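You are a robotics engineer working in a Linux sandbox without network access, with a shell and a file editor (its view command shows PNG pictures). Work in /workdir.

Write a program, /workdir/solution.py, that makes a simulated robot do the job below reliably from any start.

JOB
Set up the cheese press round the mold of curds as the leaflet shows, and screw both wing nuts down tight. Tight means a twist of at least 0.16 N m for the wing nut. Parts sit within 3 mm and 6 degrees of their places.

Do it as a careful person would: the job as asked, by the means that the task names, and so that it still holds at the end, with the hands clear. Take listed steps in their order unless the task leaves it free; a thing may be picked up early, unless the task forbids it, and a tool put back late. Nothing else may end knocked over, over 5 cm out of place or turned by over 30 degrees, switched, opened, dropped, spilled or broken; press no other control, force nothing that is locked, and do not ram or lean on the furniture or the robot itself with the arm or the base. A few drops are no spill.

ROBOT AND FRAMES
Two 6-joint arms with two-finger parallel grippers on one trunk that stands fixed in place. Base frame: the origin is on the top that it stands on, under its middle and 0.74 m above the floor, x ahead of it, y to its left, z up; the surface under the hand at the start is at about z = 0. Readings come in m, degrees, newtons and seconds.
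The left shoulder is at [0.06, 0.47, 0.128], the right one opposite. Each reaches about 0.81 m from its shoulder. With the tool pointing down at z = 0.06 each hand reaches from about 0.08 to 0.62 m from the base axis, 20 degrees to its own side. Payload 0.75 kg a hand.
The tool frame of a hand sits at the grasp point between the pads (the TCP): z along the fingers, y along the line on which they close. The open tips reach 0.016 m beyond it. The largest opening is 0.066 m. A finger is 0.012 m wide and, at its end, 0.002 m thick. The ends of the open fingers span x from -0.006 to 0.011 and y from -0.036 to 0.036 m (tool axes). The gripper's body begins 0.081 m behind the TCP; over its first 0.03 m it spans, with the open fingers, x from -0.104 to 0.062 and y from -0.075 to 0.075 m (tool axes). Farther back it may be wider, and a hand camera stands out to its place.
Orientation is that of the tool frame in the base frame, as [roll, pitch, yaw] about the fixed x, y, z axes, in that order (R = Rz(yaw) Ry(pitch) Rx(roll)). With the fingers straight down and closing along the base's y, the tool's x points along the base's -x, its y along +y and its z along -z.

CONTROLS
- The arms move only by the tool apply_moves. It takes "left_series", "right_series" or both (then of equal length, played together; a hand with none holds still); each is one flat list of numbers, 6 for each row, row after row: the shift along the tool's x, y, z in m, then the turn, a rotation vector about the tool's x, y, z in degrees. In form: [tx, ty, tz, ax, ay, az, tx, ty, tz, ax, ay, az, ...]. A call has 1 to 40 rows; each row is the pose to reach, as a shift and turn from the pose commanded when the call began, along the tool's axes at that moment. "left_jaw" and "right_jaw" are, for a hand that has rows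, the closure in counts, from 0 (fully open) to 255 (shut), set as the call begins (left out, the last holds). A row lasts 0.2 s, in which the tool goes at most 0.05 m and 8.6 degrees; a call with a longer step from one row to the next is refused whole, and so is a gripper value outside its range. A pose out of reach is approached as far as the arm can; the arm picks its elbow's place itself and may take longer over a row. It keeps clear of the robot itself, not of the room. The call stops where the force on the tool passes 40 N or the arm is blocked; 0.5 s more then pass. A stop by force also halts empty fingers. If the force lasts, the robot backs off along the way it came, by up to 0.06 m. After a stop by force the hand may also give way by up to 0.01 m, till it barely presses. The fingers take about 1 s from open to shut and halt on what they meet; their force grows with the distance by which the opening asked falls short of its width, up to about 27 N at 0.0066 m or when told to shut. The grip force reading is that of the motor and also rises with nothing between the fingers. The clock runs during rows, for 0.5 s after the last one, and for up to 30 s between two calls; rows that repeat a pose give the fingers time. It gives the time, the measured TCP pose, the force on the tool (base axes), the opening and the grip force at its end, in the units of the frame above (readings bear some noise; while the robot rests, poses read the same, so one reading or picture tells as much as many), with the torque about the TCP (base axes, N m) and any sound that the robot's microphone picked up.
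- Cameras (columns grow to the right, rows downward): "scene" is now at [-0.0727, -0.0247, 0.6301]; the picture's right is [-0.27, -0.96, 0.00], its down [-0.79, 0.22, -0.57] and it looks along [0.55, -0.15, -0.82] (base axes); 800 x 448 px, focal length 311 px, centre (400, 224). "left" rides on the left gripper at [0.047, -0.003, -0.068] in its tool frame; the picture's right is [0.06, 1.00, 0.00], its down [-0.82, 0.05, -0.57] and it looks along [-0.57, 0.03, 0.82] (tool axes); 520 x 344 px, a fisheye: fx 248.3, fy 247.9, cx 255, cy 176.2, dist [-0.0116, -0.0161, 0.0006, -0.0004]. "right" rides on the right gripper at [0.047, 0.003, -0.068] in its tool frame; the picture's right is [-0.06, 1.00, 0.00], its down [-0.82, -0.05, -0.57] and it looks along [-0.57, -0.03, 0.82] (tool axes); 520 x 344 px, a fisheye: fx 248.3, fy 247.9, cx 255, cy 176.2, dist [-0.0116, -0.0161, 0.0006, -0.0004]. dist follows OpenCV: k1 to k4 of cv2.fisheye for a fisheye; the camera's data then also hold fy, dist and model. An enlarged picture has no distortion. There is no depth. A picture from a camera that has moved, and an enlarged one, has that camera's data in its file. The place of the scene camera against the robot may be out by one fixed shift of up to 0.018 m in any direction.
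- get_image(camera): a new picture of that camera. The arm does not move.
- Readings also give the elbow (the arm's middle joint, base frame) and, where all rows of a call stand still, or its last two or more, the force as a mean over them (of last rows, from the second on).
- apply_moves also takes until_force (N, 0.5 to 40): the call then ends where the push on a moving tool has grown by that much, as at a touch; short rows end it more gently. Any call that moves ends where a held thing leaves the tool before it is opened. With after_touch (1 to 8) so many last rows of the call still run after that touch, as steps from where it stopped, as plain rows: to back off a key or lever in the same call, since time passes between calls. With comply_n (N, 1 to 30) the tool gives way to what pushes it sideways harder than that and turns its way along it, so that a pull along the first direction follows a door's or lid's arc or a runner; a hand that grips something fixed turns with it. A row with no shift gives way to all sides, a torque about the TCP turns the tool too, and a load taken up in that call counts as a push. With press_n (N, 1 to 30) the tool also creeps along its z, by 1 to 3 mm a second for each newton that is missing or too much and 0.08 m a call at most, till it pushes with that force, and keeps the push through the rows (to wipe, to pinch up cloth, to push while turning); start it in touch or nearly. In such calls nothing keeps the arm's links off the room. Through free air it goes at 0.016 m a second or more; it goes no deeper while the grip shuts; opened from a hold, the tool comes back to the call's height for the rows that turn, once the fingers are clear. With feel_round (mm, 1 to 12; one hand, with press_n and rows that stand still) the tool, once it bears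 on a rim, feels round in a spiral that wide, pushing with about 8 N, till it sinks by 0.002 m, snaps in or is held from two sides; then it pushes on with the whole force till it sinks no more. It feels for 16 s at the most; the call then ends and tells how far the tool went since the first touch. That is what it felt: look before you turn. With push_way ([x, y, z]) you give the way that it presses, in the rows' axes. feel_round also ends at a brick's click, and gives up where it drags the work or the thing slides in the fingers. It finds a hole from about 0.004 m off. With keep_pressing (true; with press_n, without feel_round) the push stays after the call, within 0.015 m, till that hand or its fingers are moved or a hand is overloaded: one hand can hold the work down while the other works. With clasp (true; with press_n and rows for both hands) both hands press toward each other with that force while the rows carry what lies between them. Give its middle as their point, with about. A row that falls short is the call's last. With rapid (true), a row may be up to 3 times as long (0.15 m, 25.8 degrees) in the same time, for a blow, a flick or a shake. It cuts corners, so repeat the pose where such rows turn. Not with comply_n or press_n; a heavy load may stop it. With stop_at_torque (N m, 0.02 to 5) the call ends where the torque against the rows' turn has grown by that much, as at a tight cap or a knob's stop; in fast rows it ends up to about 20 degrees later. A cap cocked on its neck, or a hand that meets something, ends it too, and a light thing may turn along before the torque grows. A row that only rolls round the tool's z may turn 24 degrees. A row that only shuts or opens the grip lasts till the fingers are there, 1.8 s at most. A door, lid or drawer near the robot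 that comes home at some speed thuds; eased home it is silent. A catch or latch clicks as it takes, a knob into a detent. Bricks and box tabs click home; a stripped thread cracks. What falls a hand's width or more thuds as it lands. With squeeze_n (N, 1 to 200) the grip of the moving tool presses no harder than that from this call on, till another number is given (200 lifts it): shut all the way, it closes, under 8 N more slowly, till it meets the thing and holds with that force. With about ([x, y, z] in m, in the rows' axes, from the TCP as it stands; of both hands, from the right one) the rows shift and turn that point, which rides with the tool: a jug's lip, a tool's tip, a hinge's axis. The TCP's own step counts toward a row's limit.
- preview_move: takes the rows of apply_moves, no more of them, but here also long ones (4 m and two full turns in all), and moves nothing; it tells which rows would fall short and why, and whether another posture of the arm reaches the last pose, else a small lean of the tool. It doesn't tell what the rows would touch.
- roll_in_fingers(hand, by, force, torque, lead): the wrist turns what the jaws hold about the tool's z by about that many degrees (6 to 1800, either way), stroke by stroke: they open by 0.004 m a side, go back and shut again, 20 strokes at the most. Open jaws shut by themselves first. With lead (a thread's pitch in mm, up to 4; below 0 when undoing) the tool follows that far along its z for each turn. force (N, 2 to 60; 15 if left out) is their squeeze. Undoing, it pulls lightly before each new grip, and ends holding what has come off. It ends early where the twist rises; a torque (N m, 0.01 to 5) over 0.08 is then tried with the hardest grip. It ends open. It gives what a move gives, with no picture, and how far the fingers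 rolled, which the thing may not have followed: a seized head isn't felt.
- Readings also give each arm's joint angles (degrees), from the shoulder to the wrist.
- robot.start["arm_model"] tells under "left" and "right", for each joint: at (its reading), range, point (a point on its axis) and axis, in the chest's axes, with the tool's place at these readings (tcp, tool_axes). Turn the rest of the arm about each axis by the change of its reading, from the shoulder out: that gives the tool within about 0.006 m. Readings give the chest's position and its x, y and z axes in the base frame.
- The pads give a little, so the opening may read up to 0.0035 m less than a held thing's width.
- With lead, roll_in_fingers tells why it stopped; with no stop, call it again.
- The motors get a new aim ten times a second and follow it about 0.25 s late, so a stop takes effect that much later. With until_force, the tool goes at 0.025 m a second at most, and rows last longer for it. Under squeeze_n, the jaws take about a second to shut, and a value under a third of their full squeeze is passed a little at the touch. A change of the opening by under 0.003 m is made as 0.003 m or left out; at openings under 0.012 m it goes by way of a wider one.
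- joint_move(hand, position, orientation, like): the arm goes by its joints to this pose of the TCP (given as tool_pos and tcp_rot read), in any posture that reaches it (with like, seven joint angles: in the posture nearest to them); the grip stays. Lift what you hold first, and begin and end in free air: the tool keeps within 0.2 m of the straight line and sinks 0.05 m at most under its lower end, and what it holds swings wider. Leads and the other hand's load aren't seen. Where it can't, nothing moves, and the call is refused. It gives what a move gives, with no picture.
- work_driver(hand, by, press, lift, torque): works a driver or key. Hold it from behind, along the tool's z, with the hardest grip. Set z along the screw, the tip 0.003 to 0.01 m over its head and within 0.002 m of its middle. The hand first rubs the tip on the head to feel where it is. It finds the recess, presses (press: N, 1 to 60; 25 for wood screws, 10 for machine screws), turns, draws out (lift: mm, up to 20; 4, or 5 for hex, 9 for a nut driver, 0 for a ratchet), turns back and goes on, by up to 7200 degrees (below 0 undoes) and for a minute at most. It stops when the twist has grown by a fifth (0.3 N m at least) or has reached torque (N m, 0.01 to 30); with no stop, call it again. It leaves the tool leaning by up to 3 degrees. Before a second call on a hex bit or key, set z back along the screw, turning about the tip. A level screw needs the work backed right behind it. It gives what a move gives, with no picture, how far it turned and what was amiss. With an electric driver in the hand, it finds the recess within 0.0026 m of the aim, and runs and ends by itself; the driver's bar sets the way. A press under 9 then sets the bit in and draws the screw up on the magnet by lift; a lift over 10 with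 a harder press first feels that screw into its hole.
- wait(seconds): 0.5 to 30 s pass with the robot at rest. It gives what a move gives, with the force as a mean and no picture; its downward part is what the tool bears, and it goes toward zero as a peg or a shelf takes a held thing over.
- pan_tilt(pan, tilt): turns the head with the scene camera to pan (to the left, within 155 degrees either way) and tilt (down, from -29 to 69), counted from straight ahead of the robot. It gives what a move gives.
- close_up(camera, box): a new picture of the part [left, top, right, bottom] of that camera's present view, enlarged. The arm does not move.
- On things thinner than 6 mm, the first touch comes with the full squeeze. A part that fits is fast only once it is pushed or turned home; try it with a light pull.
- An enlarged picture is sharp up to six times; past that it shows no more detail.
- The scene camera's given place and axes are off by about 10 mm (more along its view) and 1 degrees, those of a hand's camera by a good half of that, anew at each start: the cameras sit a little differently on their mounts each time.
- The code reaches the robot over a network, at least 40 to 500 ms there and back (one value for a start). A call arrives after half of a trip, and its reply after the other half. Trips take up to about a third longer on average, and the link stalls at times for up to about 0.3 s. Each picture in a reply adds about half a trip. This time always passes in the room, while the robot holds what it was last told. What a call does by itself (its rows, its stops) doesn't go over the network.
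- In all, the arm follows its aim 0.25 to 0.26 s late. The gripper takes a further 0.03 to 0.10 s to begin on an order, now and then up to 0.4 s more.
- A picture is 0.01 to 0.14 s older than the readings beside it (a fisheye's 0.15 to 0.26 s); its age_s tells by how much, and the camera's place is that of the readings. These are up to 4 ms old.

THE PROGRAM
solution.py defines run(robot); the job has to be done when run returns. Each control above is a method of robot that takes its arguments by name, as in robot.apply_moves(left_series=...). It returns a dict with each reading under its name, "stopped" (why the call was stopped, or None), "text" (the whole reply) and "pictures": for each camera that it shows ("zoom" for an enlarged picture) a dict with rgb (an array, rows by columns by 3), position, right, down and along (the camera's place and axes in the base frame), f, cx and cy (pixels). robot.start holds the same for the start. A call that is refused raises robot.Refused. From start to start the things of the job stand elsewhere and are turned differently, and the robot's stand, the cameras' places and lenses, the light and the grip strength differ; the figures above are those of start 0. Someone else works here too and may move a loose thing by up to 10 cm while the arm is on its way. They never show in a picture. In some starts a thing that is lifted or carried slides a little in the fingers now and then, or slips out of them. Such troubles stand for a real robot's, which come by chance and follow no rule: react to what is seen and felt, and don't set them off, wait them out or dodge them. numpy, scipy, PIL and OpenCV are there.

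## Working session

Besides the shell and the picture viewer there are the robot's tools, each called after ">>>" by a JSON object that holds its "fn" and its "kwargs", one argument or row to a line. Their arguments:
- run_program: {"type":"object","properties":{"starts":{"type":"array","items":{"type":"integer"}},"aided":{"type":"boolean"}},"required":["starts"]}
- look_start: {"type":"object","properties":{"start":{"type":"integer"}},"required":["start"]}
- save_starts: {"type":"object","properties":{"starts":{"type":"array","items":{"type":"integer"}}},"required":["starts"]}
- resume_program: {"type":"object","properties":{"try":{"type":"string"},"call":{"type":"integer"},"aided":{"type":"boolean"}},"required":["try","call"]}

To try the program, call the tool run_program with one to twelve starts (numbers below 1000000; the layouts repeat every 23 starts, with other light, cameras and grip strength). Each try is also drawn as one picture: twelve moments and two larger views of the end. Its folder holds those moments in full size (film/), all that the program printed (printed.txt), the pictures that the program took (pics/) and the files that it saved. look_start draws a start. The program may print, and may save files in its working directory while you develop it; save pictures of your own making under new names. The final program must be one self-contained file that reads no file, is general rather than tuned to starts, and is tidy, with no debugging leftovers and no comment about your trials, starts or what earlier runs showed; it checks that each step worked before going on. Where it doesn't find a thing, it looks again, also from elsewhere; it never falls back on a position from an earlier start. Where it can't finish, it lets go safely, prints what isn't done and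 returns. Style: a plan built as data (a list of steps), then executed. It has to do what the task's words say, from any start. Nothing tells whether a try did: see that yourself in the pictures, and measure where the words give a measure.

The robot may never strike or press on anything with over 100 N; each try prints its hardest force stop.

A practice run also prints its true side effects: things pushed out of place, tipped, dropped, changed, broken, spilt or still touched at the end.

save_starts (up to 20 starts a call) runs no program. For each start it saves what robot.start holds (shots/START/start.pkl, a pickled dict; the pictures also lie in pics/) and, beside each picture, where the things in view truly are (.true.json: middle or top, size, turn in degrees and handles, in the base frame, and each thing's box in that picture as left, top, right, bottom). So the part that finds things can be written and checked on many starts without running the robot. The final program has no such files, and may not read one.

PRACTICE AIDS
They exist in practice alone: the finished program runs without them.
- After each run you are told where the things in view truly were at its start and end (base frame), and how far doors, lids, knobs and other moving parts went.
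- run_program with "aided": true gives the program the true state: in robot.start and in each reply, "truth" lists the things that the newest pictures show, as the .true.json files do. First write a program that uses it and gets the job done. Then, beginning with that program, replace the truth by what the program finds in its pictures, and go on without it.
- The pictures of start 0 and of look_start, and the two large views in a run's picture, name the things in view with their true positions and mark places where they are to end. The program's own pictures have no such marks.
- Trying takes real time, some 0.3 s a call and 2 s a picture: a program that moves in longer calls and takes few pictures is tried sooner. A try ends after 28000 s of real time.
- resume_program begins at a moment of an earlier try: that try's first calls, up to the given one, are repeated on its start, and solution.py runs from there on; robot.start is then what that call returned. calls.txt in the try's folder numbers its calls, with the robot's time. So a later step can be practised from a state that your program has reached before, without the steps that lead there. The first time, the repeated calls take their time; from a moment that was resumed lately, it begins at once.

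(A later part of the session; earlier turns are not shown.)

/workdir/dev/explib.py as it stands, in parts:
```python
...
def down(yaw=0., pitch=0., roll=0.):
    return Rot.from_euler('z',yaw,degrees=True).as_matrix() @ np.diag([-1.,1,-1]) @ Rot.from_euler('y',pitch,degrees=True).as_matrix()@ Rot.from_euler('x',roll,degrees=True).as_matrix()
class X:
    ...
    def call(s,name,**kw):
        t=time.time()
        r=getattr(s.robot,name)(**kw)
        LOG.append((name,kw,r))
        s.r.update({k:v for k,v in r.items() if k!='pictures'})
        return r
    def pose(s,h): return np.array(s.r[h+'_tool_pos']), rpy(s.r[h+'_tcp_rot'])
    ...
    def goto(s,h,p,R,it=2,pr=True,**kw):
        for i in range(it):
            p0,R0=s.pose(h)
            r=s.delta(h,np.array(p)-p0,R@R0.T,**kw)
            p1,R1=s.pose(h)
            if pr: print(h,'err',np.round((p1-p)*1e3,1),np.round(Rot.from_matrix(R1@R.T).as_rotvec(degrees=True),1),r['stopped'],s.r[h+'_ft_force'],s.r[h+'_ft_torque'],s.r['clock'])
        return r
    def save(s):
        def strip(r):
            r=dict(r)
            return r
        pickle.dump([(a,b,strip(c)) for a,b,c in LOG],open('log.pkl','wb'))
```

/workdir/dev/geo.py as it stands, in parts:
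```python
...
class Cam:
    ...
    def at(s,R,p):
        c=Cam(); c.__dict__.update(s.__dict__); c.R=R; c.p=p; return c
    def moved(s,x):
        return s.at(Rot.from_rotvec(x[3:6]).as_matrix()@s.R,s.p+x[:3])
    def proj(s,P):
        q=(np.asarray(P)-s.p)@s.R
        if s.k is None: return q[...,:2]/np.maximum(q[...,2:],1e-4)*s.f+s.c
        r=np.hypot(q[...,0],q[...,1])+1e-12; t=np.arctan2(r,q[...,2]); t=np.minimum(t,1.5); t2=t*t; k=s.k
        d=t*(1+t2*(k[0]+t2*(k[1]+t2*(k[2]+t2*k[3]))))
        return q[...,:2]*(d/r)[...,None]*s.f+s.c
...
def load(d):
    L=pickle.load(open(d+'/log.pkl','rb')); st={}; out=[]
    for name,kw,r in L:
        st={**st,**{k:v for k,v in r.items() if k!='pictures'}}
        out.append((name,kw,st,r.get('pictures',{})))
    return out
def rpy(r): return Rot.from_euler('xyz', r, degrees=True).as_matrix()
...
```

```bash
cd /workdir; python3 t3.py runs/004_start0 -0.05 >/dev/null; cat > t4.py <<'EOF'
import sys; sys.path.insert(0,'dev')
from geo import *
np.set_printoptions(precision=2,suppress=True,linewidth=170)
J=[0,1,3,4,5,6]
def fk(m,q):
    R=np.eye(3);t=np.array([0,0,0.128]);ax=[];pt=[]
    for j,a in zip(J,q):
        w=np.array(m['axis'][j]);w/=np.linalg.norm(w);p=np.array(m['point'][j])
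        ax.append(R@w);pt.append(R@p+t)
        Q=Rot.from_rotvec(w*(a-np.radians(m['at'][j]))).as_matrix()
        t=t+R@(p-Q@p);R=R@Q
    return R,t,np.array(ax),np.array(pt)
for d in sys.argv[1:]:
  out,LM,Z,st0=pickle.load(open(d+'/reg.pkl','rb'))
  for hand in('right','left'):
    m=st0['arm_model'][hand]; O=[o for o in out if o['hand']==hand and len(o['ob'])>50]
    prev=None
    for o in O:
        q=np.radians(o['st'][hand+'_joint angles'])[J];o['q']=q
        R,t,ax,pt=fk(m,q);o['R']=R;o['t']=t
        tcp=R@m['tcp']+t
        pts=[pt[1],pt[2],pt[4],tcp]
        coms=[(pt[1]+pt[2])/2,(pt[2]+pt[4])/2,pt[4]+(tcp-pt[4])*0.45]; ms=[0.8,0.8,0.9]
        tau=np.zeros(6)
        for j in range(6):
            for k,(c,mm) in enumerate(zip(coms,ms)):
                if j<=[1,3,5][k]: tau[j]+=ax[j]@np.cross(c-pt[j],[0,0,-9.81*mm])
        o['tau']=tau
        o['dir']=np.sign(q-prev) if prev is not None else 0*q; prev=q
        o['P']=np.array([LM[i][0] for i,_ in o['ob']]);o['U']=np.array([u for _,u in o['ob']])
    def cam(o,x):
        dq=x[:6]+x[18:24]*o['tau']+x[24:30]*o['dir']+x[30:36]*np.tanh(o['tau']/0.05)+x[36:42]*(o['q']-np.mean([a['q'] for a in O],0))
        R,t,_,_=fk(m,o['q']+dq); D=R@o['R'].T; c=o['cam0']
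        Rc=D@c.R; pc=D@(c.p-o['t'])+t
        pc=pc+Rc@x[6:9]; Rc=Rc@Rot.from_rotvec(x[9:12]).as_matrix()
        B=Rot.from_rotvec(x[15:18]).as_matrix()
        return c.at(B@Rc,B@(pc-[.3,0,0])+[.3,0,0]+x[12:15])
    for name,act in(('off',[0,1]),('+base',[0,1,2]),('+comp',[0,1,2,3]),('+dir',[0,1,2,3,4]),('+sign',[0,1,2,3,5]),('+gain',[0,1,2,3,6])):
        sg=np.r_[[0.05]*6,[0.005]*3,[0.012]*3,[0.003]*3,[0.004]*3,[0.01]*6,[0.01]*6,[0.01]*6,[0.02]*6]
        idx=np.concatenate([np.arange(6*a,6*a+6) for a in act])
        def full(y): x=np.zeros(42);x[idx]=y;return x
        def f(y):
            x=full(y)
            return np.concatenate([(cam(o,x).proj(o['P'])-o['U']).ravel()*0.5 for o in O]+[y/sg[idx]])
        r=least_squares(f,np.zeros(len(idx)),loss='soft_l1',f_scale=1,x_scale=1e-3,max_nfev=15);x=full(r.x)
        E=[]
        for o in O:
            c=cam(o,x);c1=o['cam'];tp=np.array([0,-0.0,0.12])
            E.append(np.r_[((c1.p+c1.R@tp)-(c.p+c.R@tp))*1e3,Rot.from_matrix(c1.R@c.R.T).as_rotvec(degrees=True)])
        print(d,hand,name,len(O),'med',round(np.median(abs(r.fun))*2,2),'rms',np.array(E).std(0))
        print('     dq',np.degrees(x[:6]),'cam',x[6:9]*1e3,np.degrees(x[9:12]),'base',x[12:15]*1e3,np.degrees(x[15:18]))
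        if len(act)>3: print('     k',np.degrees(x[18:24]),np.degrees(x[6*act[-1]:6*act[-1]+6]))
EOF
time python3 t4.py runs/004_start4 runs/004_start0
```

```text
runs/004_start4 right off 32 med 0.52 rms [1.72 2.59 2.05 0.49 0.3  0.2 ]
     dq [-1.39  0.18 -0.24  1.68  1.1   3.18] cam [1.62 4.97 5.06] [ 0.46 -0.21  0.35] base [0. 0. 0.] [0. 0. 0.]
runs/004_start4 right +base 32 med 0.38 rms [1.38 1.17 2.09 0.21 0.29 0.11]
     dq [-0.76 -0.59  0.11  1.62  1.33  4.26] cam [ 4.08 -0.82  5.25] [-0.32 -0.1  -0.08] base [ 5.46 -1.09 -2.24] [0.01 1.25 0.19]
runs/004_start4 right +comp 32 med 0.34 rms [1.27 1.3  1.84 0.23 0.26 0.09]
     dq [-0.87  0.74 -1.15  1.73  1.31  4.22] cam [ 4.85 -0.02  3.48] [-0.45 -0.22 -0.13] base [ 3.83 -3.12 -0.38] [0.18 1.2  0.22]
     k [-0.   -0.07  0.18 -0.57 -0.52 -0.  ] [-0.   -0.07  0.18 -0.57 -0.52 -0.  ]
runs/004_start4 right +dir 32 med 0.33 rms [1.22 1.23 1.84 0.22 0.26 0.09]
     dq [-0.88  0.7  -1.12  1.72  1.32  4.16] cam [4.89 0.23 3.44] [-0.46 -0.24 -0.1 ] base [ 3.67 -2.95 -0.29] [0.22 1.18 0.21]
     k [ 0.   -0.06  0.18 -0.69 -0.47 -0.  ] [ 0.01  0.05  0.05 -0.02  0.01 -0.03]
runs/004_start4 right +sign 32 med 0.34 rms [1.27 1.31 1.84 0.23 0.26 0.09]
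     dq [-0.87  0.73 -1.08  1.73  1.31  4.21] cam [ 4.87 -0.05  3.51] [-0.46 -0.22 -0.12] base [ 3.83 -3.14 -0.35] [0.18 1.2  0.22]
     k [-0.   -0.07  0.17 -0.57 -0.62 -0.  ] [ 0.    0.03 -0.04  0.    0.02 -0.04]
runs/004_start4 right +gain 32 med 0.28 rms [1.12 0.97 1.67 0.22 0.26 0.11]
     dq [-0.88  0.09 -0.2   1.74  1.61  4.17] cam [ 4.29 -0.55  4.78] [-0.46 -0.19 -0.05] base [ 4.63 -1.64  1.14] [0.23 1.12 0.19]
     k [ 0.    0.01 -0.08 -0.6   0.32  0.  ] [ 0.32  0.44  0.66 -0.06  0.43  0.03]
runs/004_start4 left off 15 med 0.34 rms [0.81 1.24 1.71 0.35 0.22 0.13]
     dq [-0.1   0.42  0.08 -0.98  0.75 -1.08] cam [5.91 4.81 4.65] [-0.25  0.14  0.21] base [0. 0. 0.] [0. 0. 0.]
runs/004_start4 left +base 15 med 0.33 rms [0.93 0.76 1.79 0.25 0.22 0.11]
     dq [ 0.02 -0.06  0.23 -0.96  0.97 -0.89] cam [4.45 2.83 3.63] [-0.55  0.22  0.28] base [ 2.28 -0.47 -3.34] [ 0.03  0.44 -0.08]
runs/004_start4 left +comp 15 med 0.29 rms [1.01 0.75 1.67 0.18 0.21 0.12]
     dq [ 0.01  1.27 -0.21 -0.91  0.98 -0.9 ] cam [4.08 1.32 4.53] [-0.8   0.24  0.27] base [1.04 1.92 0.78] [ 0.    0.49 -0.09]
     k [ 0.   -0.09 -0.03 -0.2   0.15  0.  ] [ 0.   -0.09 -0.03 -0.2   0.15  0.  ]
runs/004_start4 left +dir 15 med 0.28 rms [0.86 0.76 1.58 0.18 0.22 0.1 ]
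     dq [-0.01  1.05 -0.25 -0.94  1.09 -1.01] cam [3.82 1.79 5.47] [-0.82  0.27  0.19] base [0.81 1.87 1.15] [-0.03  0.46 -0.08]
     k [-0.   -0.06 -0.02 -0.26  0.17  0.  ] [-0.01 -0.04 -0.01  0.04 -0.02 -0.04]
runs/004_start4 left +sign 15 med 0.28 rms [1.   0.74 1.61 0.17 0.23 0.12]
     dq [ 0.01  1.23 -0.4  -0.92  1.   -0.91] cam [4.19 1.08 5.1 ] [-0.8   0.24  0.28] base [0.77 2.12 1.36] [ 0.    0.51 -0.08]
     k [-0.   -0.08  0.   -0.01 -0.29  0.  ] [-0.    0.05 -0.02 -0.02  0.09  0.03]
runs/004_start4 left +gain 15 med 0.27 rms [0.8  0.53 1.59 0.19 0.19 0.1 ]
     dq [-0.05  1.01  1.4  -0.87  1.1  -0.92] cam [3.69 1.58 5.23] [-0.72  0.28  0.29] base [1.93 0.81 0.96] [-0.05  0.44 -0.11]
     k [ 0.   -0.1  -0.43 -0.14  0.26  0.  ] [ 0.23  0.53  0.26 -0.04 -0.31 -0.07]
runs/004_start0 right off 30 med 0.5 rms [1.84 2.13 1.51 0.39 0.28 0.19]
     dq [-0.36  0.76 -0.44 -0.65  0.35  1.54] cam [-2.1   0.81 -3.43] [ 0.35 -0.23 -0.07] base [0. 0. 0.] [0. 0. 0.]
runs/004_start0 right +base 30 med 0.42 rms [1.81 1.39 1.72 0.21 0.33 0.15]
     dq [ 0.08 -0.21 -0.21 -0.73  0.67  1.89] cam [-0.43 -2.92 -3.51] [-0.17 -0.37 -0.07] base [ 3.14 -0.13 -4.85] [-0.12  1.06  0.13]
runs/004_start0 right +comp 30 med 0.39 rms [1.83 1.47 1.75 0.23 0.33 0.15]
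     dq [ 0.04  0.42  0.15 -0.64  0.59  1.94] cam [ 0.13 -4.2  -2.44] [-0.26 -0.4  -0.12] base [ 3.   -1.34 -1.71] [-0.07  1.01  0.16]
     k [-0.   -0.05 -0.14  0.11  0.31  0.  ] [-0.   -0.05 -0.14  0.11  0.31  0.  ]
runs/004_start0 right +dir 30 med 0.39 rms [1.84 1.43 1.73 0.22 0.33 0.15]
     dq [ 0.03  0.32  0.48 -0.62  0.6   1.97] cam [ 0.05 -4.07 -2.47] [-0.25 -0.38 -0.14] base [ 3.34 -0.9  -1.77] [-0.05  0.96  0.16]
     k [ 0.   -0.05 -0.2   0.06  0.33  0.  ] [ 0.01  0.07  0.03 -0.   -0.   -0.02]
runs/004_start0 right +sign 30 med 0.39 rms [1.83 1.48 1.74 0.23 0.32 0.15]
     dq [ 0.03  0.41  0.18 -0.63  0.6   1.92] cam [ 0.14 -4.22 -2.4 ] [-0.26 -0.41 -0.11] base [ 2.97 -1.39 -1.72] [-0.08  1.01  0.16]
     k [-0.   -0.05 -0.16  0.18  0.19  0.  ] [ 0.    0.02  0.01 -0.01  0.02  0.  ]
runs/004_start0 right +gain 30 med 0.32 rms [1.81 1.19 1.29 0.22 0.32 0.15]
     dq [ 0.07 -0.61  1.39 -0.66  0.76  2.05] cam [-0.43 -5.06 -0.85] [-0.25 -0.3  -0.14] base [ 2.68 -2.05  1.87] [-0.06  1.    0.17]
     k [-0.    0.18 -0.56 -0.21  1.42  0.  ] [-0.03 -0.38  0.85 -0.35  0.57 -0.04]
runs/004_start0 left off 12 med 0.46 rms [1.27 1.08 1.19 0.24 0.22 0.18]
     dq [-0.07  0.5  -0.84 -1.17  1.69  1.74] cam [-1.69  4.12 13.31] [0.31 0.13 0.05] base [0. 0. 0.] [0. 0. 0.]
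runs/004_start0 left +base 12 med 0.47 rms [1.13 0.76 1.14 0.21 0.22 0.13]
     dq [ 0.12  0.12 -0.58 -1.36  1.5   1.77] cam [-1.98  3.43 13.65] [0.24 0.14 0.07] base [-0.2   1.06 -0.44] [ 0.11  0.64 -0.02]
runs/004_start0 left +comp 12 med 0.43 rms [1.09 0.95 1.18 0.17 0.23 0.12]
     dq [ 0.12  1.43 -0.53 -1.41  1.46  1.7 ] cam [-2.31  3.72 11.92] [-0.01  0.16  0.06] base [-1.78  3.32  1.19] [0.01 0.73 0.02]
     k [ 0.   -0.09 -0.14 -0.7   0.07 -0.  ] [ 0.   -0.09 -0.14 -0.7   0.07 -0.  ]
runs/004_start0 left +dir 12 med 0.39 rms [1.04 1.23 1.29 0.23 0.21 0.09]
     dq [ 0.11  2.49 -2.19 -1.37  1.2   1.58] cam [-1.4   3.33 10.53] [ 0.1   0.13 -0.01] base [-2.7   5.27  1.07] [0.15 0.71 0.03]
     k [-0.   -0.19  0.22 -0.47 -0.15 -0.  ] [-0.05  0.1  -0.05 -0.1  -0.03 -0.09]
runs/004_start0 left +sign 12 med 0.41 rms [1.03 0.8  1.02 0.17 0.23 0.11]
     dq [ 0.15  1.36  0.18 -1.35  1.55  1.75] cam [-2.34  3.26 13.04] [0.04 0.17 0.07] base [-1.84  4.23  2.5 ] [0.05 0.73 0.02]
     k [-0.   -0.07 -0.41 -0.49 -0.68 -0.  ] [ 0.    0.05  0.01 -0.    0.26 -0.01]
runs/004_start0 left +gain 12 med 0.38 rms [1.07 0.76 1.23 0.17 0.24 0.12]
     dq [ 0.09  0.51  1.02 -1.32  1.5   1.76] cam [-2.6   4.    9.19] [-0.3   0.12  0.04] base [0.58 0.79 0.32] [-0.06  0.72 -0.05]
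     k [ 0.   -0.01 -0.35  0.04  0.1  -0.  ] [ 0.84  0.06  0.2   0.89  0.25 -0.1 ]
real	0m26.098s
user	0m46.515s
sys	0m0.118s
```

```bash
cd /workdir; cat > t5.py <<'EOF'
import sys; sys.path.insert(0,'dev')
from geo import *
np.set_printoptions(precision=2,suppress=True,linewidth=170)
J=[0,1,3,4,5,6]
def fk(m,q):
    R=np.eye(3);t=np.array([0,0,0.128]);ax=[];pt=[]
    for j,a in zip(J,q):
        w=np.array(m['axis'][j]);w/=np.linalg.norm(w);p=np.array(m['point'][j])
        ax.append(R@w);pt.append(R@p+t)
        Q=cv2.Rodrigues(w*(a-np.radians(m['at'][j])))[0]
        t=t+R@(p-Q@p);R=R@Q
    return R,t,np.array(ax),np.array(pt)
d=sys.argv[1]
out,LM,Z,st0=pickle.load(open(d+'/reg.pkl','rb'))
O=[o for o in out if len(o['ob'])>35]
prev={}
for o in O:
    hand=o['hand'];m=st0['arm_model'][hand]
    q=np.radians(o['st'][hand+'_joint angles'])[J];o['q']=q
    R,t,ax,pt=fk(m,q);o['R']=R;o['t']=t
    tcp=R@m['tcp']+t
    coms=[(pt[1]+pt[2])/2,(pt[2]+pt[4])/2,pt[4]+(tcp-pt[4])*0.45]; ms=[0.8,0.8,0.9]
    tau=np.zeros(6)
    for j in range(6):
        for k,(c,mm) in enumerate(zip(coms,ms)):
            if j<=[1,3,5][k]: tau[j]+=ax[j]@np.cross(c-pt[j],[0,0,-9.81*mm])
    o['tau']=tau
    o['dir']=np.sign(q-prev.get(hand,q)); prev[hand]=q
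cnt=np.zeros(len(LM),int)
for o in O:
    for i,_ in o['ob']: cnt[i]+=1
ids=np.nonzero(cnt>=4)[0]; mp={i:k for k,i in enumerate(ids)}
for o in O:
    o['I']=np.array([mp[i] for i,_ in o['ob'] if i in mp]);o['U']=np.array([u for i,u in o['ob'] if i in mp])
P0=np.array([LM[i][0] for i in ids]); kind=np.array([LM[i][4] for i in ids]); zi=np.array([LM[i][3] for i in ids])
def cam(o,x):
    m=st0['arm_model'][o['hand']]
    dq=x[:6]+x[12:18]*o['tau']+x[18:24]*o['dir']+x[24:30]*np.tanh(o['tau']/0.05)+x[30:36]*(o['q']-np.radians([50,10,70,0,110,20]))
    R,t,_,_=fk(m,o['q']+dq); D=R@o['R'].T; c=o['cam0']
    Rc=D@c.R; pc=D@(c.p-o['t'])+t
    pc=pc+Rc@x[6:9]; Rc=Rc@cv2.Rodrigues(x[9:12])[0]
    c=c.at(Rc,pc); c.f=c.f*(1+x[36]); c.c=c.c+x[37:39]*100
    return c
def solve(act,free):
    sg1=np.r_[[0.05]*6,[0.005]*3,[0.012]*3,[0.01]*6,[0.01]*6,[0.01]*6,[0.02]*6,0.02,.02,.02,1,1,1]
    for a in range(7):
        if a not in act: sg1[6*a:6*a+6]=1e-7
    sg=np.r_[sg1,sg1,[0.015]*3,[0.03]*3,np.tile([free]*3+[free*3]*3,len(O))]; n=len(sg); x=np.zeros(n); P=P0.copy()
    views=[]
    for k,o in enumerate(O):
        b=0 if o['hand']=='right' else 42; idx=np.r_[b:b+39,90+6*k:96+6*k]
        def mk(y,o=o):
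            c=cam(o,y[:39]); piv=c.p+c.R@[0,0,0.1]; Q=cv2.Rodrigues(y[42:45])[0]
            return c.at(Q@c.R,Q@(c.p-piv)+piv+y[39:42])
        views.append((idx,mk,o['I'],o['U'],0.3))
    for k in set(zi):
        I=np.nonzero(zi==k)[0]; views.append((np.r_[84:90],lambda y,k=k:Z[k].moved(y),I,Z[k].proj(P0[I]),0.5))
    N=n+3*len(P)
    for it in range(10):
        H=np.zeros((N,N));g=np.zeros(N);res=[]
        for idx,mk,I,U,s in views:
            c=mk(x[idx]);u=c.proj(P[I]);r=(u-U)/s;w=1/np.sqrt(1+(r**2).sum(1)/(4 if it>2 else 100));res.append(np.linalg.norm(u-U,axis=1))
            A=np.zeros((len(I),2,len(idx)+3*len(I)))
            for a in range(len(idx)):
                if sg[idx[a]]>1e-6:
                    y=x[idx].copy();y[a]+=1e-6;A[:,:,a]=(mk(y).proj(P[I])-u)/1e-6/s
            for a in range(3): A[np.arange(len(I)),:,len(idx)+3*np.arange(len(I))+a]=(c.proj(P[I]+np.eye(3)[a]*1e-6)-u)/1e-6/s
            A=(A*w[:,None,None]).reshape(2*len(I),-1);ii=np.r_[idx,(n+3*I[:,None]+np.arange(3)).ravel()]
            H[np.ix_(ii,ii)]+=A.T@A;g[ii]+=A.T@(r*w[:,None]).ravel()
        pr=np.r_[sg,[0.03]*(3*len(P))];H[np.arange(N),np.arange(N)]+=1/pr**2;g+=np.r_[x,(P-P0).ravel()]/pr**2
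        dx=-np.linalg.solve(H,g);x+=dx[:n];P+=dx[n:].reshape(-1,3)
    print('act',act,'free',free,'med px',np.median(np.concatenate(res[:len(O)])).round(3))
    for b in(0,42):
        y=x[b:b+42];print('   dq',np.degrees(y[:6]),'cam',y[6:9]*1e3,np.degrees(y[9:12]),[np.degrees(y[6*a:6*a+6]) for a in act if 1<a<6],y[36:39]*100)
    e=x[90:].reshape(-1,6);print('   scene',x[84:87]*1e3,np.degrees(x[87:90]),'per view',e[:,:3].std(0)*1e3,np.degrees(e[:,3:].std(0)))
    for k in(0,1):
        M=P[kind==k];c=M.mean(0);v=np.linalg.svd(M-c)[2][2];print('   plane',k,'mean',c*1e3,'shift',(c-P0[kind==k].mean(0))*1e3,'n(deg)',np.degrees(v),'rms',np.median(abs((M-c)@v))*1e3)
    return x,P
solve([0,1],1e-7);solve([0,1,6],1e-7);solve([0,1,2,6],1e-7);solve([0,1,2,6],0.001);x,P=solve([0,1,2,3,4,5,6],0.001)
EOF
time python3 t5.py runs/004_start4;python3 t5.py runs/004_start0
```

```text
act [0, 1] free 1e-07 med px 0.255
   dq [-0.78 -0.19 -0.    1.66  1.41  3.97] cam [4.08 1.19 5.69] [-0.26 -0.29  0.07] [] [0. 0. 0.]
   dq [ 0.46  0.06  0.18 -0.98  1.08  0.32] cam [4.94 1.76 4.81] [-0.79 -0.42  1.21] [] [0. 0. 0.]
   scene [-8.78  0.88 -3.32] [-0.09 -0.47 -0.06] per view [0. 0. 0.] [0. 0. 0.]
   plane 0 mean [296.14  -1.88  32.88] shift [-5.8  -0.43  2.88] n(deg) [  0.    -0.24 -57.3 ] rms 0.16890711459330185
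   plane 1 mean [611.91  -9.79 124.21] shift [-12.64  -0.44   8.07] n(deg) [-49.69   0.28  28.52] rms 0.1955465649191862
act [0, 1, 6] free 1e-07 med px 0.248
   dq [-0.78 -0.17  0.    1.66  1.39  3.99] cam [4.07 1.66 5.65] [-0.56 -0.17  0.05] [] [-0.01  0.48  1.53]
   dq [ 0.44  0.07  0.17 -0.97  1.09  0.4 ] cam [5.17 1.65 4.97] [-0.63 -0.25  1.28] [] [-0.02  0.99 -0.71]
   scene [-8.44  0.83 -3.22] [-0.08 -0.44 -0.06] per view [0. 0. 0.] [0. 0. 0.]
   plane 0 mean [296.26  -1.75  32.78] shift [-5.68 -0.29  2.78] n(deg) [ -0.03  -0.26 -57.3 ] rms 0.1646914218792491
   plane 1 mean [612.12  -9.74 123.88] shift [-12.43  -0.38   7.74] n(deg) [-49.67   0.27  28.55] rms 0.221612093314112
act [0, 1, 2, 6] free 1e-07 med px 0.238
   dq [-0.81 -0.03 -0.02  1.66  1.37  3.93] cam [4.12 1.89 5.25] [-0.57 -0.19  0.09] [array([ 0.  , -0.  ,  0.01, -0.1 , -0.05,  0.  ])] [-0.    0.52  1.51]
   dq [ 0.39  0.27  0.79 -0.91  1.05  0.26] cam [5.08 0.73 6.95] [-0.78 -0.14  1.18] [array([ 0.  , -0.04, -0.17,  0.12,  0.33,  0.01])] [-0.18  1.16 -0.35]
   scene [-7.83  1.83 -3.91] [-0.17 -0.42 -0.09] per view [0. 0. 0.] [0. 0. 0.]
   plane 0 mean [296.5   -1.91  32.11] shift [-5.44 -0.45  2.11] n(deg) [ -0.02  -0.33 -57.29] rms 0.16126074778163824
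   plane 1 mean [612.41  -9.89 122.99] shift [-12.14  -0.54   6.85] n(deg) [-49.64   0.36  28.61] rms 0.19742806524247586
act [0, 1, 2, 6] free 0.001 med px 0.132
   dq [-1.03 -0.3   0.18  1.73  1.27  3.93] cam [4.15 1.66 4.69] [-0.52 -0.22  0.06] [array([ 0.  ,  0.01, -0.  ,  0.  , -0.13,  0.  ])] [0.1  0.38 1.44]
   dq [ 0.42  0.13  0.09 -0.99  1.03 -0.88] cam [4.7  1.74 5.78] [-0.87  0.57  0.39] [array([ 0.  , -0.01, -0.01, -0.03,  0.28, -0.  ])] [0.13 1.48 0.44]
   scene [-7.31  1.52 -2.83] [-0.08 -0.43 -0.26] per view [0.25 0.31 0.35] [0.05 0.04 0.04]
   plane 0 mean [297.64  -2.44  32.34] shift [-4.3  -0.98  2.34] n(deg) [  0.06  -0.2  -57.3 ] rms 0.14404880987669297
   plane 1 mean [614.14 -11.5  123.29] shift [-10.41  -2.15   7.15] n(deg) [-49.61   0.47  28.67] rms 0.17674630841518543
act [0, 1, 2, 3, 4, 5, 6] free 0.001 med px 0.132
   dq [-1.06 -0.28 -0.04  1.71  1.32  3.92] cam [4.07 1.33 4.85] [-0.54 -0.24  0.06] [array([ 0.  ,  0.01,  0.05, -0.03,  0.07,  0.  ]), array([-0.  , -0.02, -0.02, -0.01, -0.  , -0.02]), array([ 0.  , -0.01, -0.  ,  0.01,  0.03,  0.  ]), array([0.17, 0.3 , 0.3 , 0.06, 0.39, 0.02])] [0.09 0.37 1.44]
   dq [ 0.37 -0.11  0.29 -1.02  1.04 -0.93] cam [4.78 1.45 5.71] [-0.9   0.59  0.4 ] [array([ 0.  ,  0.02, -0.04,  0.04,  0.11, -0.  ]), array([ 0.  , -0.01, -0.  ,  0.01, -0.01,  0.  ]), array([ 0.  , -0.  ,  0.01,  0.02,  0.1 , -0.  ]), array([ 0.17,  0.07,  0.18,  0.11,  0.18, -0.07])] [0.12 1.51 0.45]
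   scene [-8.65  1.59 -2.28] [-0.07 -0.47 -0.25] per view [0.26 0.3  0.34] [0.05 0.04 0.03]
   plane 0 mean [297.89  -2.22  31.35] shift [-4.06 -0.76  1.35] n(deg) [  0.1   -0.19 -57.3 ] rms 0.1417187236640877
   plane 1 mean [615.27 -11.3  122.83] shift [-9.28 -1.94  6.68] n(deg) [-49.63   0.46  28.63] rms 0.1779484290354682
act [0, 1] free 1e-07 med px 0.422
   dq [-0.05  0.13 -0.24 -0.71  0.69  1.61] cam [-0.35 -2.02 -2.11] [-0.16 -0.56  0.14] [] [0. 0. 0.]
   dq [ 0.46  0.27 -0.65 -1.43  1.46  1.2 ] cam [-2.06  4.07 12.31] [ 0.16  0.35 -0.28] [] [0. 0. 0.]
   scene [-6.13  0.95 -3.07] [-0.08 -0.55 -0.3 ] per view [0. 0. 0.] [0. 0. 0.]
   plane 0 mean [299.92 -52.92  33.62] shift [-2.58 -1.46  3.62] n(deg) [  0.13  -0.06 -57.3 ] rms 0.20347616332506346
   plane 1 mean [611.85 -55.45 118.4 ] shift [-8.61 -2.69  8.73] n(deg) [-49.64   0.22  28.61] rms 0.20236434074854687
act [0, 1, 6] free 1e-07 med px 0.414
   dq [-0.08  0.13 -0.24 -0.71  0.69  1.47] cam [-0.28 -1.76 -1.86] [-0.38 -0.49  0.24] [] [-0.06  0.6   1.09]
   dq [ 0.48  0.28 -0.65 -1.45  1.42  1.32] cam [-1.68  4.36 10.92] [-0.17  0.37 -0.24] [] [0.3  0.5  1.53]
   scene [-5.78  0.61 -2.88] [-0.05 -0.54 -0.31] per view [0. 0. 0.] [0. 0. 0.]
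   plane 0 mean [300.16 -53.05  33.76] shift [-2.34 -1.6   3.76] n(deg) [  0.15  -0.02 -57.3 ] rms 0.19335311344627662
   plane 1 mean [612.32 -55.72 118.25] shift [-8.14 -2.97  8.59] n(deg) [ 49.56  -0.26 -28.74] rms 0.19505266756193462
act [0, 1, 2, 6] free 1e-07 med px 0.408
   dq [-0.07 -0.09  0.77 -0.67  0.68  2.43] cam [-0.91 -3.09 -0.8 ] [-0.47  0.02 -0.5 ] [array([ 0.  ,  0.01, -0.23,  0.41,  0.58,  0.01])] [0.14 0.4  1.45]
   dq [ 0.52  0.6   0.46 -1.36  1.33  1.44] cam [-1.81  3.63 11.83] [-0.35  0.47 -0.18] [array([ 0.  , -0.03, -0.29, -0.01,  0.25, -0.  ])] [0.16 1.06 1.8 ]
   scene [-5.51  0.03 -5.05] [-0.03 -0.49 -0.33] per view [0. 0. 0.] [0. 0. 0.]
   plane 0 mean [299.33 -53.43  32.19] shift [-3.17 -1.97  2.19] n(deg) [  0.16   0.   -57.3 ] rms 0.22208099315048516
   plane 1 mean [611.13 -56.22 116.24] shift [-9.33 -3.46  6.58] n(deg) [ 49.49  -0.24 -28.86] rms 0.24428281921395748
act [0, 1, 2, 6] free 0.001 med px 0.139
   dq [ 0.12  0.08 -0.18 -0.76  0.5   1.84] cam [-0.28 -1.81 -1.72] [-0.32 -0.25 -0.05] [array([0.  , 0.01, 0.02, 0.19, 0.16, 0.  ])] [0.12 0.69 1.18]
   dq [ 0.26  0.22  0.22 -1.32  1.21  1.7 ] cam [-1.17  2.24 10.08] [-0.13  0.35  0.15] [array([ 0.  ,  0.02, -0.13, -0.08,  0.01, -0.  ])] [0.07 1.18 0.51]
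   scene [-6.82  1.11 -3.96] [-0.06 -0.49 -0.13] per view [0.45 0.43 0.42] [0.09 0.1  0.08]
   plane 0 mean [299.39 -51.56  31.35] shift [-3.11 -0.1   1.35] n(deg) [  0.12  -0.13 -57.3 ] rms 0.19617280052456845
   plane 1 mean [611.91 -53.24 115.84] shift [-8.55 -0.49  6.18] n(deg) [-49.63   0.16  28.62] rms 0.1797882196248285
act [0, 1, 2, 3, 4, 5, 6] free 0.001 med px 0.138
   dq [ 0.12  0.13  0.11 -0.76  0.47  1.84] cam [-0.48 -2.17 -2.02] [-0.35 -0.28 -0.06] [array([ 0.  ,  0.02, -0.07, -0.08,  0.11,  0.  ]), array([-0.  , -0.05, -0.09, -0.03, -0.02, -0.02]), array([0.  , 0.01, 0.  , 0.  , 0.07, 0.  ]), array([-0.06,  0.31,  0.49, -0.13,  0.44, -0.04])] [0.11 0.68 1.16]
   dq [ 0.14 -0.2   0.21 -1.36  1.24  1.61] cam [-0.99  1.5  10.18] [-0.11  0.39  0.18] [array([ 0.  ,  0.08, -0.12, -0.07,  0.1 ,  0.  ]), array([-0.02, -0.01, -0.09, -0.1 , -0.05, -0.04]), array([ 0.  , -0.01,  0.01,  0.06,  0.01,  0.  ]), array([ 0.37, -0.02,  0.36,  0.17,  0.1 ,  0.01])] [0.06 1.18 0.55]
   scene [-8.13  1.61 -3.49] [-0.03 -0.54 -0.13] per view [0.41 0.35 0.41] [0.08 0.08 0.07]
   plane 0 mean [299.91 -50.95  30.05] shift [-2.59  0.51  0.05] n(deg) [  0.17  -0.1  -57.3 ] rms 0.19687176338554635
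   plane 1 mean [613.48 -52.66 115.11] shift [-6.98  0.1   5.45] n(deg) [-49.66   0.14  28.57] rms 0.18085899050042545
real	0m14.042s
user	0m27.580s
sys	0m0.182s
```

```bash
cd /workdir; cat > t6.py <<'EOF'
import sys; sys.path.insert(0,'dev')
from geo import *
np.set_printoptions(precision=2,suppress=True,linewidth=170)
J=[0,1,3,4,5,6]
def fk(m,q):
    R=np.eye(3);t=np.array([0,0,0.128]);ax=[];pt=[]
    for j,a in zip(J,q):
        w=np.array(m['axis'][j]);w/=np.linalg.norm(w);p=np.array(m['point'][j])
        ax.append(R@w);pt.append(R@p+t)
        Q=cv2.Rodrigues(w*(a-np.radians(m['at'][j])))[0]
        t=t+R@(p-Q@p);R=R@Q
    ax=np.array(ax);pt=np.array(pt);p=R@m['tcp']+t
    return R@np.array(m['tool_axes']).T,p,np.r_[np.cross(ax,p-pt).T,ax.T]
L=load(sys.argv[1]); hand='right'; m=L[0][2]['arm_model'][hand]
for mode in(0,1):
    st=L[0][2];p=np.array(st[hand+'_tool_pos']);R=rpy(st[hand+'_tcp_rot']);qp=None
    print('mode',mode)
    for n,kw,s,_ in L[1:]:
        if n=='apply_moves' and hand+'_series' in kw:
            row=np.array(kw[hand+'_series'][-6:]);A=R if mode==0 else rpy(st[hand+'_tcp_rot'])
            p=p+A@row[:3];R=Rot.from_rotvec(A@row[3:],degrees=True).as_matrix()@R
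            q=np.radians(s[hand+'_joint angles'])[J];Rf,pf,Jm=fk(m,q)
            pm=np.array(s[hand+'_tool_pos']);Rm=rpy(s[hand+'_tcp_rot'])
            e=np.r_[p-pm,Rot.from_matrix(R@Rm.T).as_rotvec()]
            if mode==int(sys.argv[2]): print(np.degrees(np.linalg.solve(Jm,e)),'tau',Jm.T@np.r_[s[hand+'_ft_force'],s[hand+'_ft_torque']],'dq',np.degrees(q-qp).round(1) if qp is not None else '','fk',((pf-pm)*1e3).round(1))
            qp=q
        st=s
EOF
python3 t6.py runs/003_start0 0
```

```text
mode 0
[-0.13  0.29  0.01  0.34 -0.18 -0.01] tau [ 0.16 -0.81 -0.83  0.17  0.1   0.01] dq  fk [0.2 0.4 0.3]
[-0.29  0.15  0.12  0.48 -0.11 -0.07] tau [-0.05 -0.64 -0.41 -0.11  0.32 -0.01] dq [ 0.   0.3  0.1  0.1 -0.3  0. ] fk [-0.1 -0.5  0. ]
[-0.45  0.01  0.2   0.61 -0.03 -0.12] tau [-0.13 -0.33 -0.58 -0.13 -0.08 -0.  ] dq [0.  0.  0.  0.1 0.  0. ] fk [-0.3 -0.2  0.1]
[-0.15  0.04 -0.86  0.62  0.22  0.26] tau [ 0.23  0.67  1.79  0.06  1.56 -0.03] dq [ 24.6  42.3 -59.1   0.2  17.3  24.8] fk [ 0.   0.3 -0.1]
[-0.06 -0.79  0.59  0.69 -0.69  0.3 ] tau [ 0.18  0.48  1.87  0.13  1.82 -0.02] dq [ 0.1  0.8 -2.  -0.1  1.1  0.1] fk [ 0.  -0.3 -0.3]
[-0.12 -1.73  0.58  0.72 -0.41  0.23] tau [ 0.3  -0.51 -2.04  0.13 -1.96 -0.02] dq [ 0.2  0.1  1.4  0.  -1.2  0.1] fk [-0.  -0.   0.1]
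[ 0.01 -2.23  1.01  0.14 -0.79  0.11] tau [ 0.73 -0.08 -2.07  0.01 -2.13 -0.01] dq [  0.8  -3.9   9.1 -21.1 -18.4  -2. ] fk [0.  0.2 0.2]
[-0.01 -1.89  0.46  0.2  -0.33  0.02] tau [ 0.44 -0.26 -2.31 -0.11 -2.24  0.03] dq [ 0.2 -0.9  1.1 -0.6 -0.9  0. ] fk [-0.5  0.3  0.2]
[-0.06 -1.49 -0.16  0.57 -0.15 -0.1 ] tau [-0.19  1.    1.06  0.18  0.46  0.01] dq [ 0.   0.   0.  -0.3  0.3 -0.1] fk [-0.2  0.3  0.1]
[-0.16 -0.71  0.41  0.66 -0.37 -0.25] tau [0.18 0.33 1.82 0.06 1.86 0.01] dq [ -1.    3.2 -11.   21.9  19.6 -87.9] fk [0.1 0.1 0.1]
[-0.19 -0.62  1.06  0.62 -0.67 -0.1 ] tau [ 0.3  -1.07 -0.69  0.11 -0.04 -0.  ] dq [ 0.   0.7 -0.1  0.1  0.1 -0.3] fk [0.  0.1 0.1]
[-0.23 -0.92  1.28  0.63 -0.8   0.15] tau [-0.18  0.07  0.73 -0.1   0.74 -0.  ] dq [ 0.   0.3  0.6  0.  -0.3  0. ] fk [-0.1  0.2  0.1]
[-0.19 -0.73  0.29  0.45 -0.24  0.22] tau [ 0.19 -0.   -1.35  0.1  -0.73 -0.02] dq [-18.1 -50.3  77.2   0.2 -26.7  71.9] fk [ 0.2 -0.   0.2]
[ 0.19  0.01  0.27  0.52 -0.27 -0.23] tau [-0.15 -0.63 -0.9  -0.1  -0.12 -0.02] dq [ 20.7   8.9  16.9  -0.5 -27.   21.6] fk [ 0.1 -0.   0.2]
[ 0.13 -0.01  0.12  0.84  0.04 -0.87] tau [ 0.03 -0.43 -0.43  0.05  0.05 -0.  ] dq [ 0.1  0.6  0.5  0.  -0.3  0. ] fk [-0.1 -0.4 -0.4]
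[-0.   -0.21 -0.    1.16  0.05 -1.08] tau [ 0.24 -0.46  0.12  0.08  0.21 -0.05] dq [ 0.1  0.1  0.   0.   0.2 -0.4] fk [-0.2 -0.1 -0.2]
[-0.21 -0.13 -0.15  1.17  0.12 -0.99] tau [ 0.18 -0.21  0.06  0.09  0.07 -0.03] dq [ 0.   0.   0.   0.   0.  -0.3] fk [-0.1  0.   0.1]
[-0.23 -0.11 -0.21  1.22  0.08 -1.04] tau [-0.16 -0.06  0.67 -0.13  0.43 -0.01] dq [-0.2  0.1  0.   0.   0.  -0.2] fk [-0.2 -0.  -0.2]
[-0.23 -0.11 -0.26  1.17 -0.   -1.01] tau [ 0.16  0.12  0.96  0.08  0.43 -0.02] dq [-0.2  0.1  0.   0.   0.1 -0.2] fk [-0.2 -0.3 -0.4]
[-0.42 -0.01 -0.34  1.17 -0.03 -1.2 ] tau [-0.12  0.05  1.01 -0.07  0.51 -0.02] dq [ 0.   0.  -0.1  0.   0.   0. ] fk [ 0.1  0.2 -0.1]
[-0.22 -0.12 -0.23  1.17 -0.03 -1.  ] tau [-0.09  0.01  0.57 -0.04  0.29  0.04] dq [0. 0. 0. 0. 0. 0.] fk [ 0.   0.1 -0.1]
[-0.02 -0.21 -0.14  1.17 -0.03 -0.81] tau [-0.18  0.05  0.65 -0.16  0.33 -0.03] dq [0. 0. 0. 0. 0. 0.] fk [ 0.   0.1 -0.1]
[-0.02 -0.31 -0.08  1.17  0.01 -0.81] tau [-0.21 -0.2  -0.47 -0.18 -0.25 -0.02] dq [0.2 0.  0.  0.  0.1 0.2] fk [-0.1 -0.2  0.1]
[-0.03 -0.37  0.03  1.17 -0.04 -0.81] tau [ 0.07  0.05 -0.23  0.03 -0.21 -0.01] dq [0.2 0.  0.  0.  0.  0.2] fk [-0.1 -0.1 -0.1]
[-0.1  -0.42  0.05  1.17 -0.01 -0.78] tau [-0.21 -0.15 -0.19 -0.21 -0.1  -0.03] dq [0.2 0.  0.  0.  0.  0.1] fk [ 0.3 -0.   0. ]
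[-0.01 -0.49  0.1   1.17  0.   -0.79] tau [-0.02 -0.14 -0.91 -0.04 -0.51  0.  ] dq [0.2 0.  0.  0.  0.  0.2] fk [-0.   0.3  0.1]
[-0.23 -0.45  0.05  1.22 -0.08 -0.93] tau [ 0.11 -0.06 -0.36  0.02 -0.22 -0.04] dq [0.2 0.  0.  0.  0.  0.2] fk [ 0.2 -0.2  0.1]
[-0.13 -0.3  -0.13  1.22 -0.05 -0.84] tau [-0.12 -0.09  0.16 -0.15  0.13 -0.04] dq [0.  0.  0.1 0.  0.  0. ] fk [-0.1 -0.8 -0.2]
[-0.08 -0.15 -0.31  1.22 -0.02 -0.79] tau [ 0.02 -0.01  0.87  0.02  0.55  0.01] dq [ 0.   0.  -0.1  0.   0.   0.1] fk [ 0.4 -0.3  0.3]
[ 0.04 -0.17 -0.44  1.06 -0.05 -0.69] tau [ 0.1   0.32  0.98 -0.01  0.49 -0.01] dq [0.1 0.2 0.  0.1 0.  0. ] fk [ 0.  -0.2  0. ]
[-0.07 -0.28 -0.29  1.01  0.   -0.66] tau [ 0.32  0.1   0.35  0.13  0.26 -0.02] dq [ 0.   0.   0.   0.1 -0.1 -0.1] fk [-0.  -0.  -0.1]
[-0.16 -0.47 -0.09  1.01 -0.01 -0.75] tau [ 0.04  0.07 -0.73  0.01 -0.4   0.01] dq [0. 0. 0. 0. 0. 0.] fk [-0.1 -0.1 -0.1]
[-0.23 -0.62  0.07  1.01 -0.02 -0.82] tau [ 0.24  0.09 -0.92  0.08 -0.5  -0.02] dq [0. 0. 0. 0. 0. 0.] fk [-0.2 -0.  -0.1]
[-0.21 -0.75  0.07  1.06  0.02 -0.84] tau [-0.15 -0.05 -1.72 -0.2  -0.96 -0.04] dq [-0.1  0.   0.1  0.   0.  -0.1] fk [-0.3  0.3  0.1]
[-0.08 -0.82  0.22  0.91 -0.01 -0.51] tau [ 0.01 -0.1  -1.64 -0.05 -1.1   0.01] dq [-0.2 -0.1  0.1  0.1  0.  -0.4] fk [-0.5 -0.  -0.2]
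[ 0.01 -0.85  0.13  0.86 -0.02 -0.41] tau [-0.14  0.08 -1.61 -0.21 -1.01 -0.06] dq [-0.2 -0.1  0.2  0.   0.  -0.1] fk [-0.1  0.2 -0.1]
mode 1
```

```bash
cd /workdir; python3 t6.py runs/003_start0 1 | cut -d t -f1 | head -24; python3 t6.py runs/004_start4 1 | cut -d t -f1 | tail -12;  python3 t6.py runs/004_start4 0 | cut -d t -f1 | tail -12
```

```text
mode 0
mode 1
[-0.13  0.29  0.01  0.34 -0.18 -0.01] 
[-0.29  0.15  0.11  0.48 -0.11 -0.07] 
[-0.46  0.01  0.2   0.61 -0.03 -0.12] 
[-0.01 -0.43  0.32  0.62 -0.47  0.4 ] 
[ 0.09 -1.3   1.84  0.69 -1.43  0.44] 
[ 0.02 -2.2   1.75  0.73 -1.12  0.37] 
[ 0.14 -2.64  2.07  0.23 -1.52 -0.26] 
[ 0.11 -2.26  1.43  0.3  -1.02 -0.38] 
[ 0.07 -1.87  0.83  0.67 -0.86 -0.49] 
[-0.52  2.32 -4.57  2.08  3.95 -0.05] 
[-0.56  2.39 -3.86  2.04  3.63  0.11] 
[-0.6   2.03 -3.54  2.04  3.44  0.35] 
[-1.53 -1.49  0.7   2.18 -0.87 -1.23] 
[-0.79 -1.58  1.76  2.02 -1.73 -1.95] 
[-0.86 -1.6   1.6   2.34 -1.41 -2.61] 
[-0.99 -1.79  1.47  2.67 -1.39 -2.81] 
[-1.2  -1.71  1.32  2.67 -1.31 -2.73] 
[-1.23 -1.69  1.26  2.73 -1.34 -2.79] 
[-1.23 -1.68  1.2   2.68 -1.42 -2.76] 
[-1.43 -1.58  1.12  2.68 -1.44 -2.95] 
[-1.22 -1.69  1.24  2.69 -1.45 -2.75] 
[-1.03 -1.78  1.33  2.69 -1.45 -2.56] 
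[ -41.31   72.03 -127.83   13.23   90.31 -126.98] 
[  -49.11   687.68 -1378.71    58.4    692.96   -37.48] 
[ -42.95  102.85 -119.01   -0.79   42.84  -89.65] 
[ -14.24  196.36 -364.24  -12.15  198.28  -50.87] 
[ -19.11  107.6  -168.58  -44.85   71.5  -104.61] 
[ -27.36  178.46 -304.04    7.51  143.68  -49.08] 
[ -42.85  116.07 -123.53   42.26   26.31  -35.63] 
[ -34.35  351.27 -673.97   -7.1   280.88  -54.98] 
[  -6.11  238.93 -434.01   75.75  186.8    93.93] 
[ -14.6   177.15 -316.83   41.88  115.33   48.79] 
[ -46.58   98.65 -163.41   30.22   32.53  -18.96] 
[ 98.99  62.58 -84.41  40.6   19.77 137.25] 
[    4.62   635.13 -1285.43    48.57   679.52    17.22] 
[  10.77   84.6  -115.39    8.54   61.87  -35.28] 
[  20.17  127.07 -242.04   21.22  151.13    4.21] 
[  18.71   77.88 -135.53   -7.93   77.06  -59.19] 
[  35.39  112.39 -192.27   12.75  128.63   36.49] 
[  90.66   81.32 -108.28    5.63   64.72  118.88] 
[  15.6   410.78 -753.39  -25.99  384.64    3.17] 
[  47.07  129.61 -234.28   43.09  121.17  143.02] 
[  48.86  162.26 -273.05   30.36  142.99  130.  ] 
[  19.18  147.14 -213.95    1.41  108.69   71.37] 
[200.31 -55.15 -22.44 -38.74  82.48 249.48] 
mode 1
```

```bash
cd /workdir; cat >> dev/explib.py <<'EOF'
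import cv2
JI=[0,1,3,4,5,6]
def fk(m,q):
    R=np.eye(3);t=np.array([0,0,0.128]);ax=[];pt=[]
    for j,a in zip(JI,q):
        w=np.array(m['axis'][j]);w/=np.linalg.norm(w);p=np.array(m['point'][j])
        ax.append(R@w);pt.append(R@p+t)
        Q=cv2.Rodrigues(w*(a-np.radians(m['at'][j])))[0]
        t=t+R@(p-Q@p);R=R@Q
    ax=np.array(ax);pt=np.array(pt);p=R@m['tcp']+t
    A=np.array(m['tool_axes']).T;u,_,v=np.linalg.svd(A)
    return R@u@v,p,np.r_[np.cross(ax,p-pt).T,ax.T]
def qfine(x,h):
    m=x.robot.start['arm_model'][h]
    q=np.radians(x.r[h+'_joint angles'])[JI];R,p,Jm=fk(m,q);pm,Rm=x.pose(h)
    e=np.r_[pm-p,Rot.from_matrix(Rm@R.T).as_rotvec()];W=np.r_[[1/1e-4]*3,[1/1e-3]*3]
    return q+np.linalg.lstsq(np.r_[Jm*W[:,None],np.eye(6)/5e-4],np.r_[e*W,np.zeros(6)],rcond=None)[0]
def jrows(x,h,qa,qs,**kw):
    m=x.robot.start['arm_model'][h];R0,p0,_=fk(m,qa);rows=[]
    for q in qs:
        R,p,_=fk(m,q);rows+=list(R0.T@(p-p0))+list(Rot.from_matrix(R0.T@R).as_rotvec(degrees=True))
    return x.call('apply_moves',**{h+'_series':[float(v) for v in rows]},**kw)
EOF
cat dev/explib.py > solution.py; cat >> solution.py <<'EOF'
def run(robot):
    x=X(robot); np.set_printoptions(precision=2,suppress=True,linewidth=170)
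    D={}
    try:
        x.goto('left',[0.30,0.50,0.30],down(0),it=1,pr=False)
        x.call('pan_tilt',pan=0,tilt=55)
        for k,p in enumerate(([0.305,-0.13,0.23],[0.2,-0.35,0.08],[0.15,-0.03,0.08])):
            x.goto('right',[0.25,-0.3,0.25],down(0),it=1,pr=False)
            x.goto('right',p,down(30),it=2,pr=False)
            q0=qfine(x,'right');qc=q0.copy();T=[]
            sgn=np.array([1,1,-1,1,1,1])
            for s in [1]*8+[-1]*16+[1]*16+[-1]*8:
                qn=qc+np.radians(0.15)*s*sgn
                jrows(x,'right',qc,[qn]);qc=qn
                T.append(np.r_[np.degrees(qc-q0),np.degrees(qfine(x,'right')-q0)])
            for s in [2,-2,2,-2,1,-1,1,-1,0.5,-0.5,0.5,-0.5]:
                qn=q0+np.radians(s)*sgn
                jrows(x,'right',qc,[qc+(qn-qc)*f for f in(.25,.5,.75,1)]);qc=qn
                T.append(np.r_[np.degrees(qc-q0),np.degrees(qfine(x,'right')-q0)])
            x.call('wait',seconds=3);T.append(np.r_[np.degrees(qc-q0),np.degrees(qfine(x,'right')-q0)])
            D[k]=np.array(T)
        pickle.dump(D,open('stair.pkl','wb'))
        x.goto('right',[0.15,-0.1,0.25],down(30),it=1,pr=False)
        x.call('pan_tilt',pan=-20,tilt=40)
        def zoom(P,w):
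            c=x.call('get_image',camera='scene')['pictures']['scene']
            d=np.array(P)-c['position']; z=d@c['along']
            u,v=c['cx']+c['f']*(d@c['right'])/z, c['cy']+c['f']*(d@c['down'])/z;h=w*448/800
            x.call('close_up',camera='scene',box=[int(u-w),int(max(0,v-h)),int(u+w),int(v+h)])
        for yaw,jaw in((0,0),(90,0),(180-15,255),(45,128)):
            R=down(yaw,-25 if yaw==0 else 0)
            x.goto('right',[0.3,-0.2,0.26],down(60),it=1,pr=False)
            x.goto('right',[0.3,-0.2,0.26],R,it=2,pr=False,right_jaw=jaw,hold=4)
            zoom(np.array([0.3,-0.2,0.26])-R[:,2]*0.07,170)
            zoom(np.array([0.3,-0.2,0.26])-R[:,2]*0.01,70)
            x.call('get_image',camera='right');x.call('close_up',camera='right',box=[150,80,370,300])
            print(x.r['right_finger_gap'])
    finally:
        x.save()
EOF
```

```text
(no output)
```

>>> {"fn": "run_program", "kwargs": {
  "starts": [4]
}}

```text
start 4: the program ran to its end; ended at 277 s after 232 calls; force stops 0; side effects: none; picture: runs/005_start4/film.png
truly, at the start (base frame, m): drip pan middle [0.183, 0.321, 0.021], turned 6.0 degrees; cheese mold middle [0.473, 0.351, 0.053], turned 65.0 degrees; follower disc middle [0.358, -0.229, 0.026], turned 158.0 degrees; pusher block middle [0.396, -0.43, 0.035], turned 18.0 degrees; cross bar middle [0.455, -0.305, 0.02], turned -90.0 degrees; thrust collar middle [0.251, -0.257, 0.017], turned 81.0 degrees; thrust collar middle [0.17, -0.269, 0.007], turned 28.0 degrees; wing nut middle [0.223, -0.354, 0.019], turned -161.0 degrees; wing nut middle [0.249, -0.44, 0.019], turned -141.0 degrees; cheese press base middle [0.305, 0.0, 0.095], turned -90.0 degrees; blue peg board middle [0.355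, -0.305, 0.009], turned -90.0 degrees; cheese press leaflet middle [0.645, 0.0, 0.133], turned -90.0 degrees; blue cutting board middle [0.32, 0.346, 0.005], turned -100.0 degrees
truly, at the end (base frame, m): drip pan middle [0.183, 0.321, 0.021], turned 6.0 degrees; cheese mold middle [0.473, 0.351, 0.053], turned 65.0 degrees; follower disc middle [0.358, -0.229, 0.026], turned 158.0 degrees; pusher block middle [0.396, -0.43, 0.035], turned 18.0 degrees; cross bar middle [0.455, -0.305, 0.02], turned -90.0 degrees; thrust collar middle [0.251, -0.257, 0.017], turned 81.0 degrees; thrust collar middle [0.17, -0.269, 0.007], turned 28.0 degrees; wing nut middle [0.223, -0.354, 0.019], turned -161.0 degrees; wing nut middle [0.249, -0.44, 0.019], turned -141.0 degrees; blue peg board middle [0.355, -0.305, 0.009], turned -90.0 degrees; cheese press base middle [0.305, 0.0, 0.095], turned -90.0 degrees; blue cutting board middle [0.32, 0.346, 0.005], turned -100.0 degrees; cheese press leaflet middle [0.645, 0.0, 0.133], turned -90.0 degrees
0.066
0.066
0.0
0.0328
```

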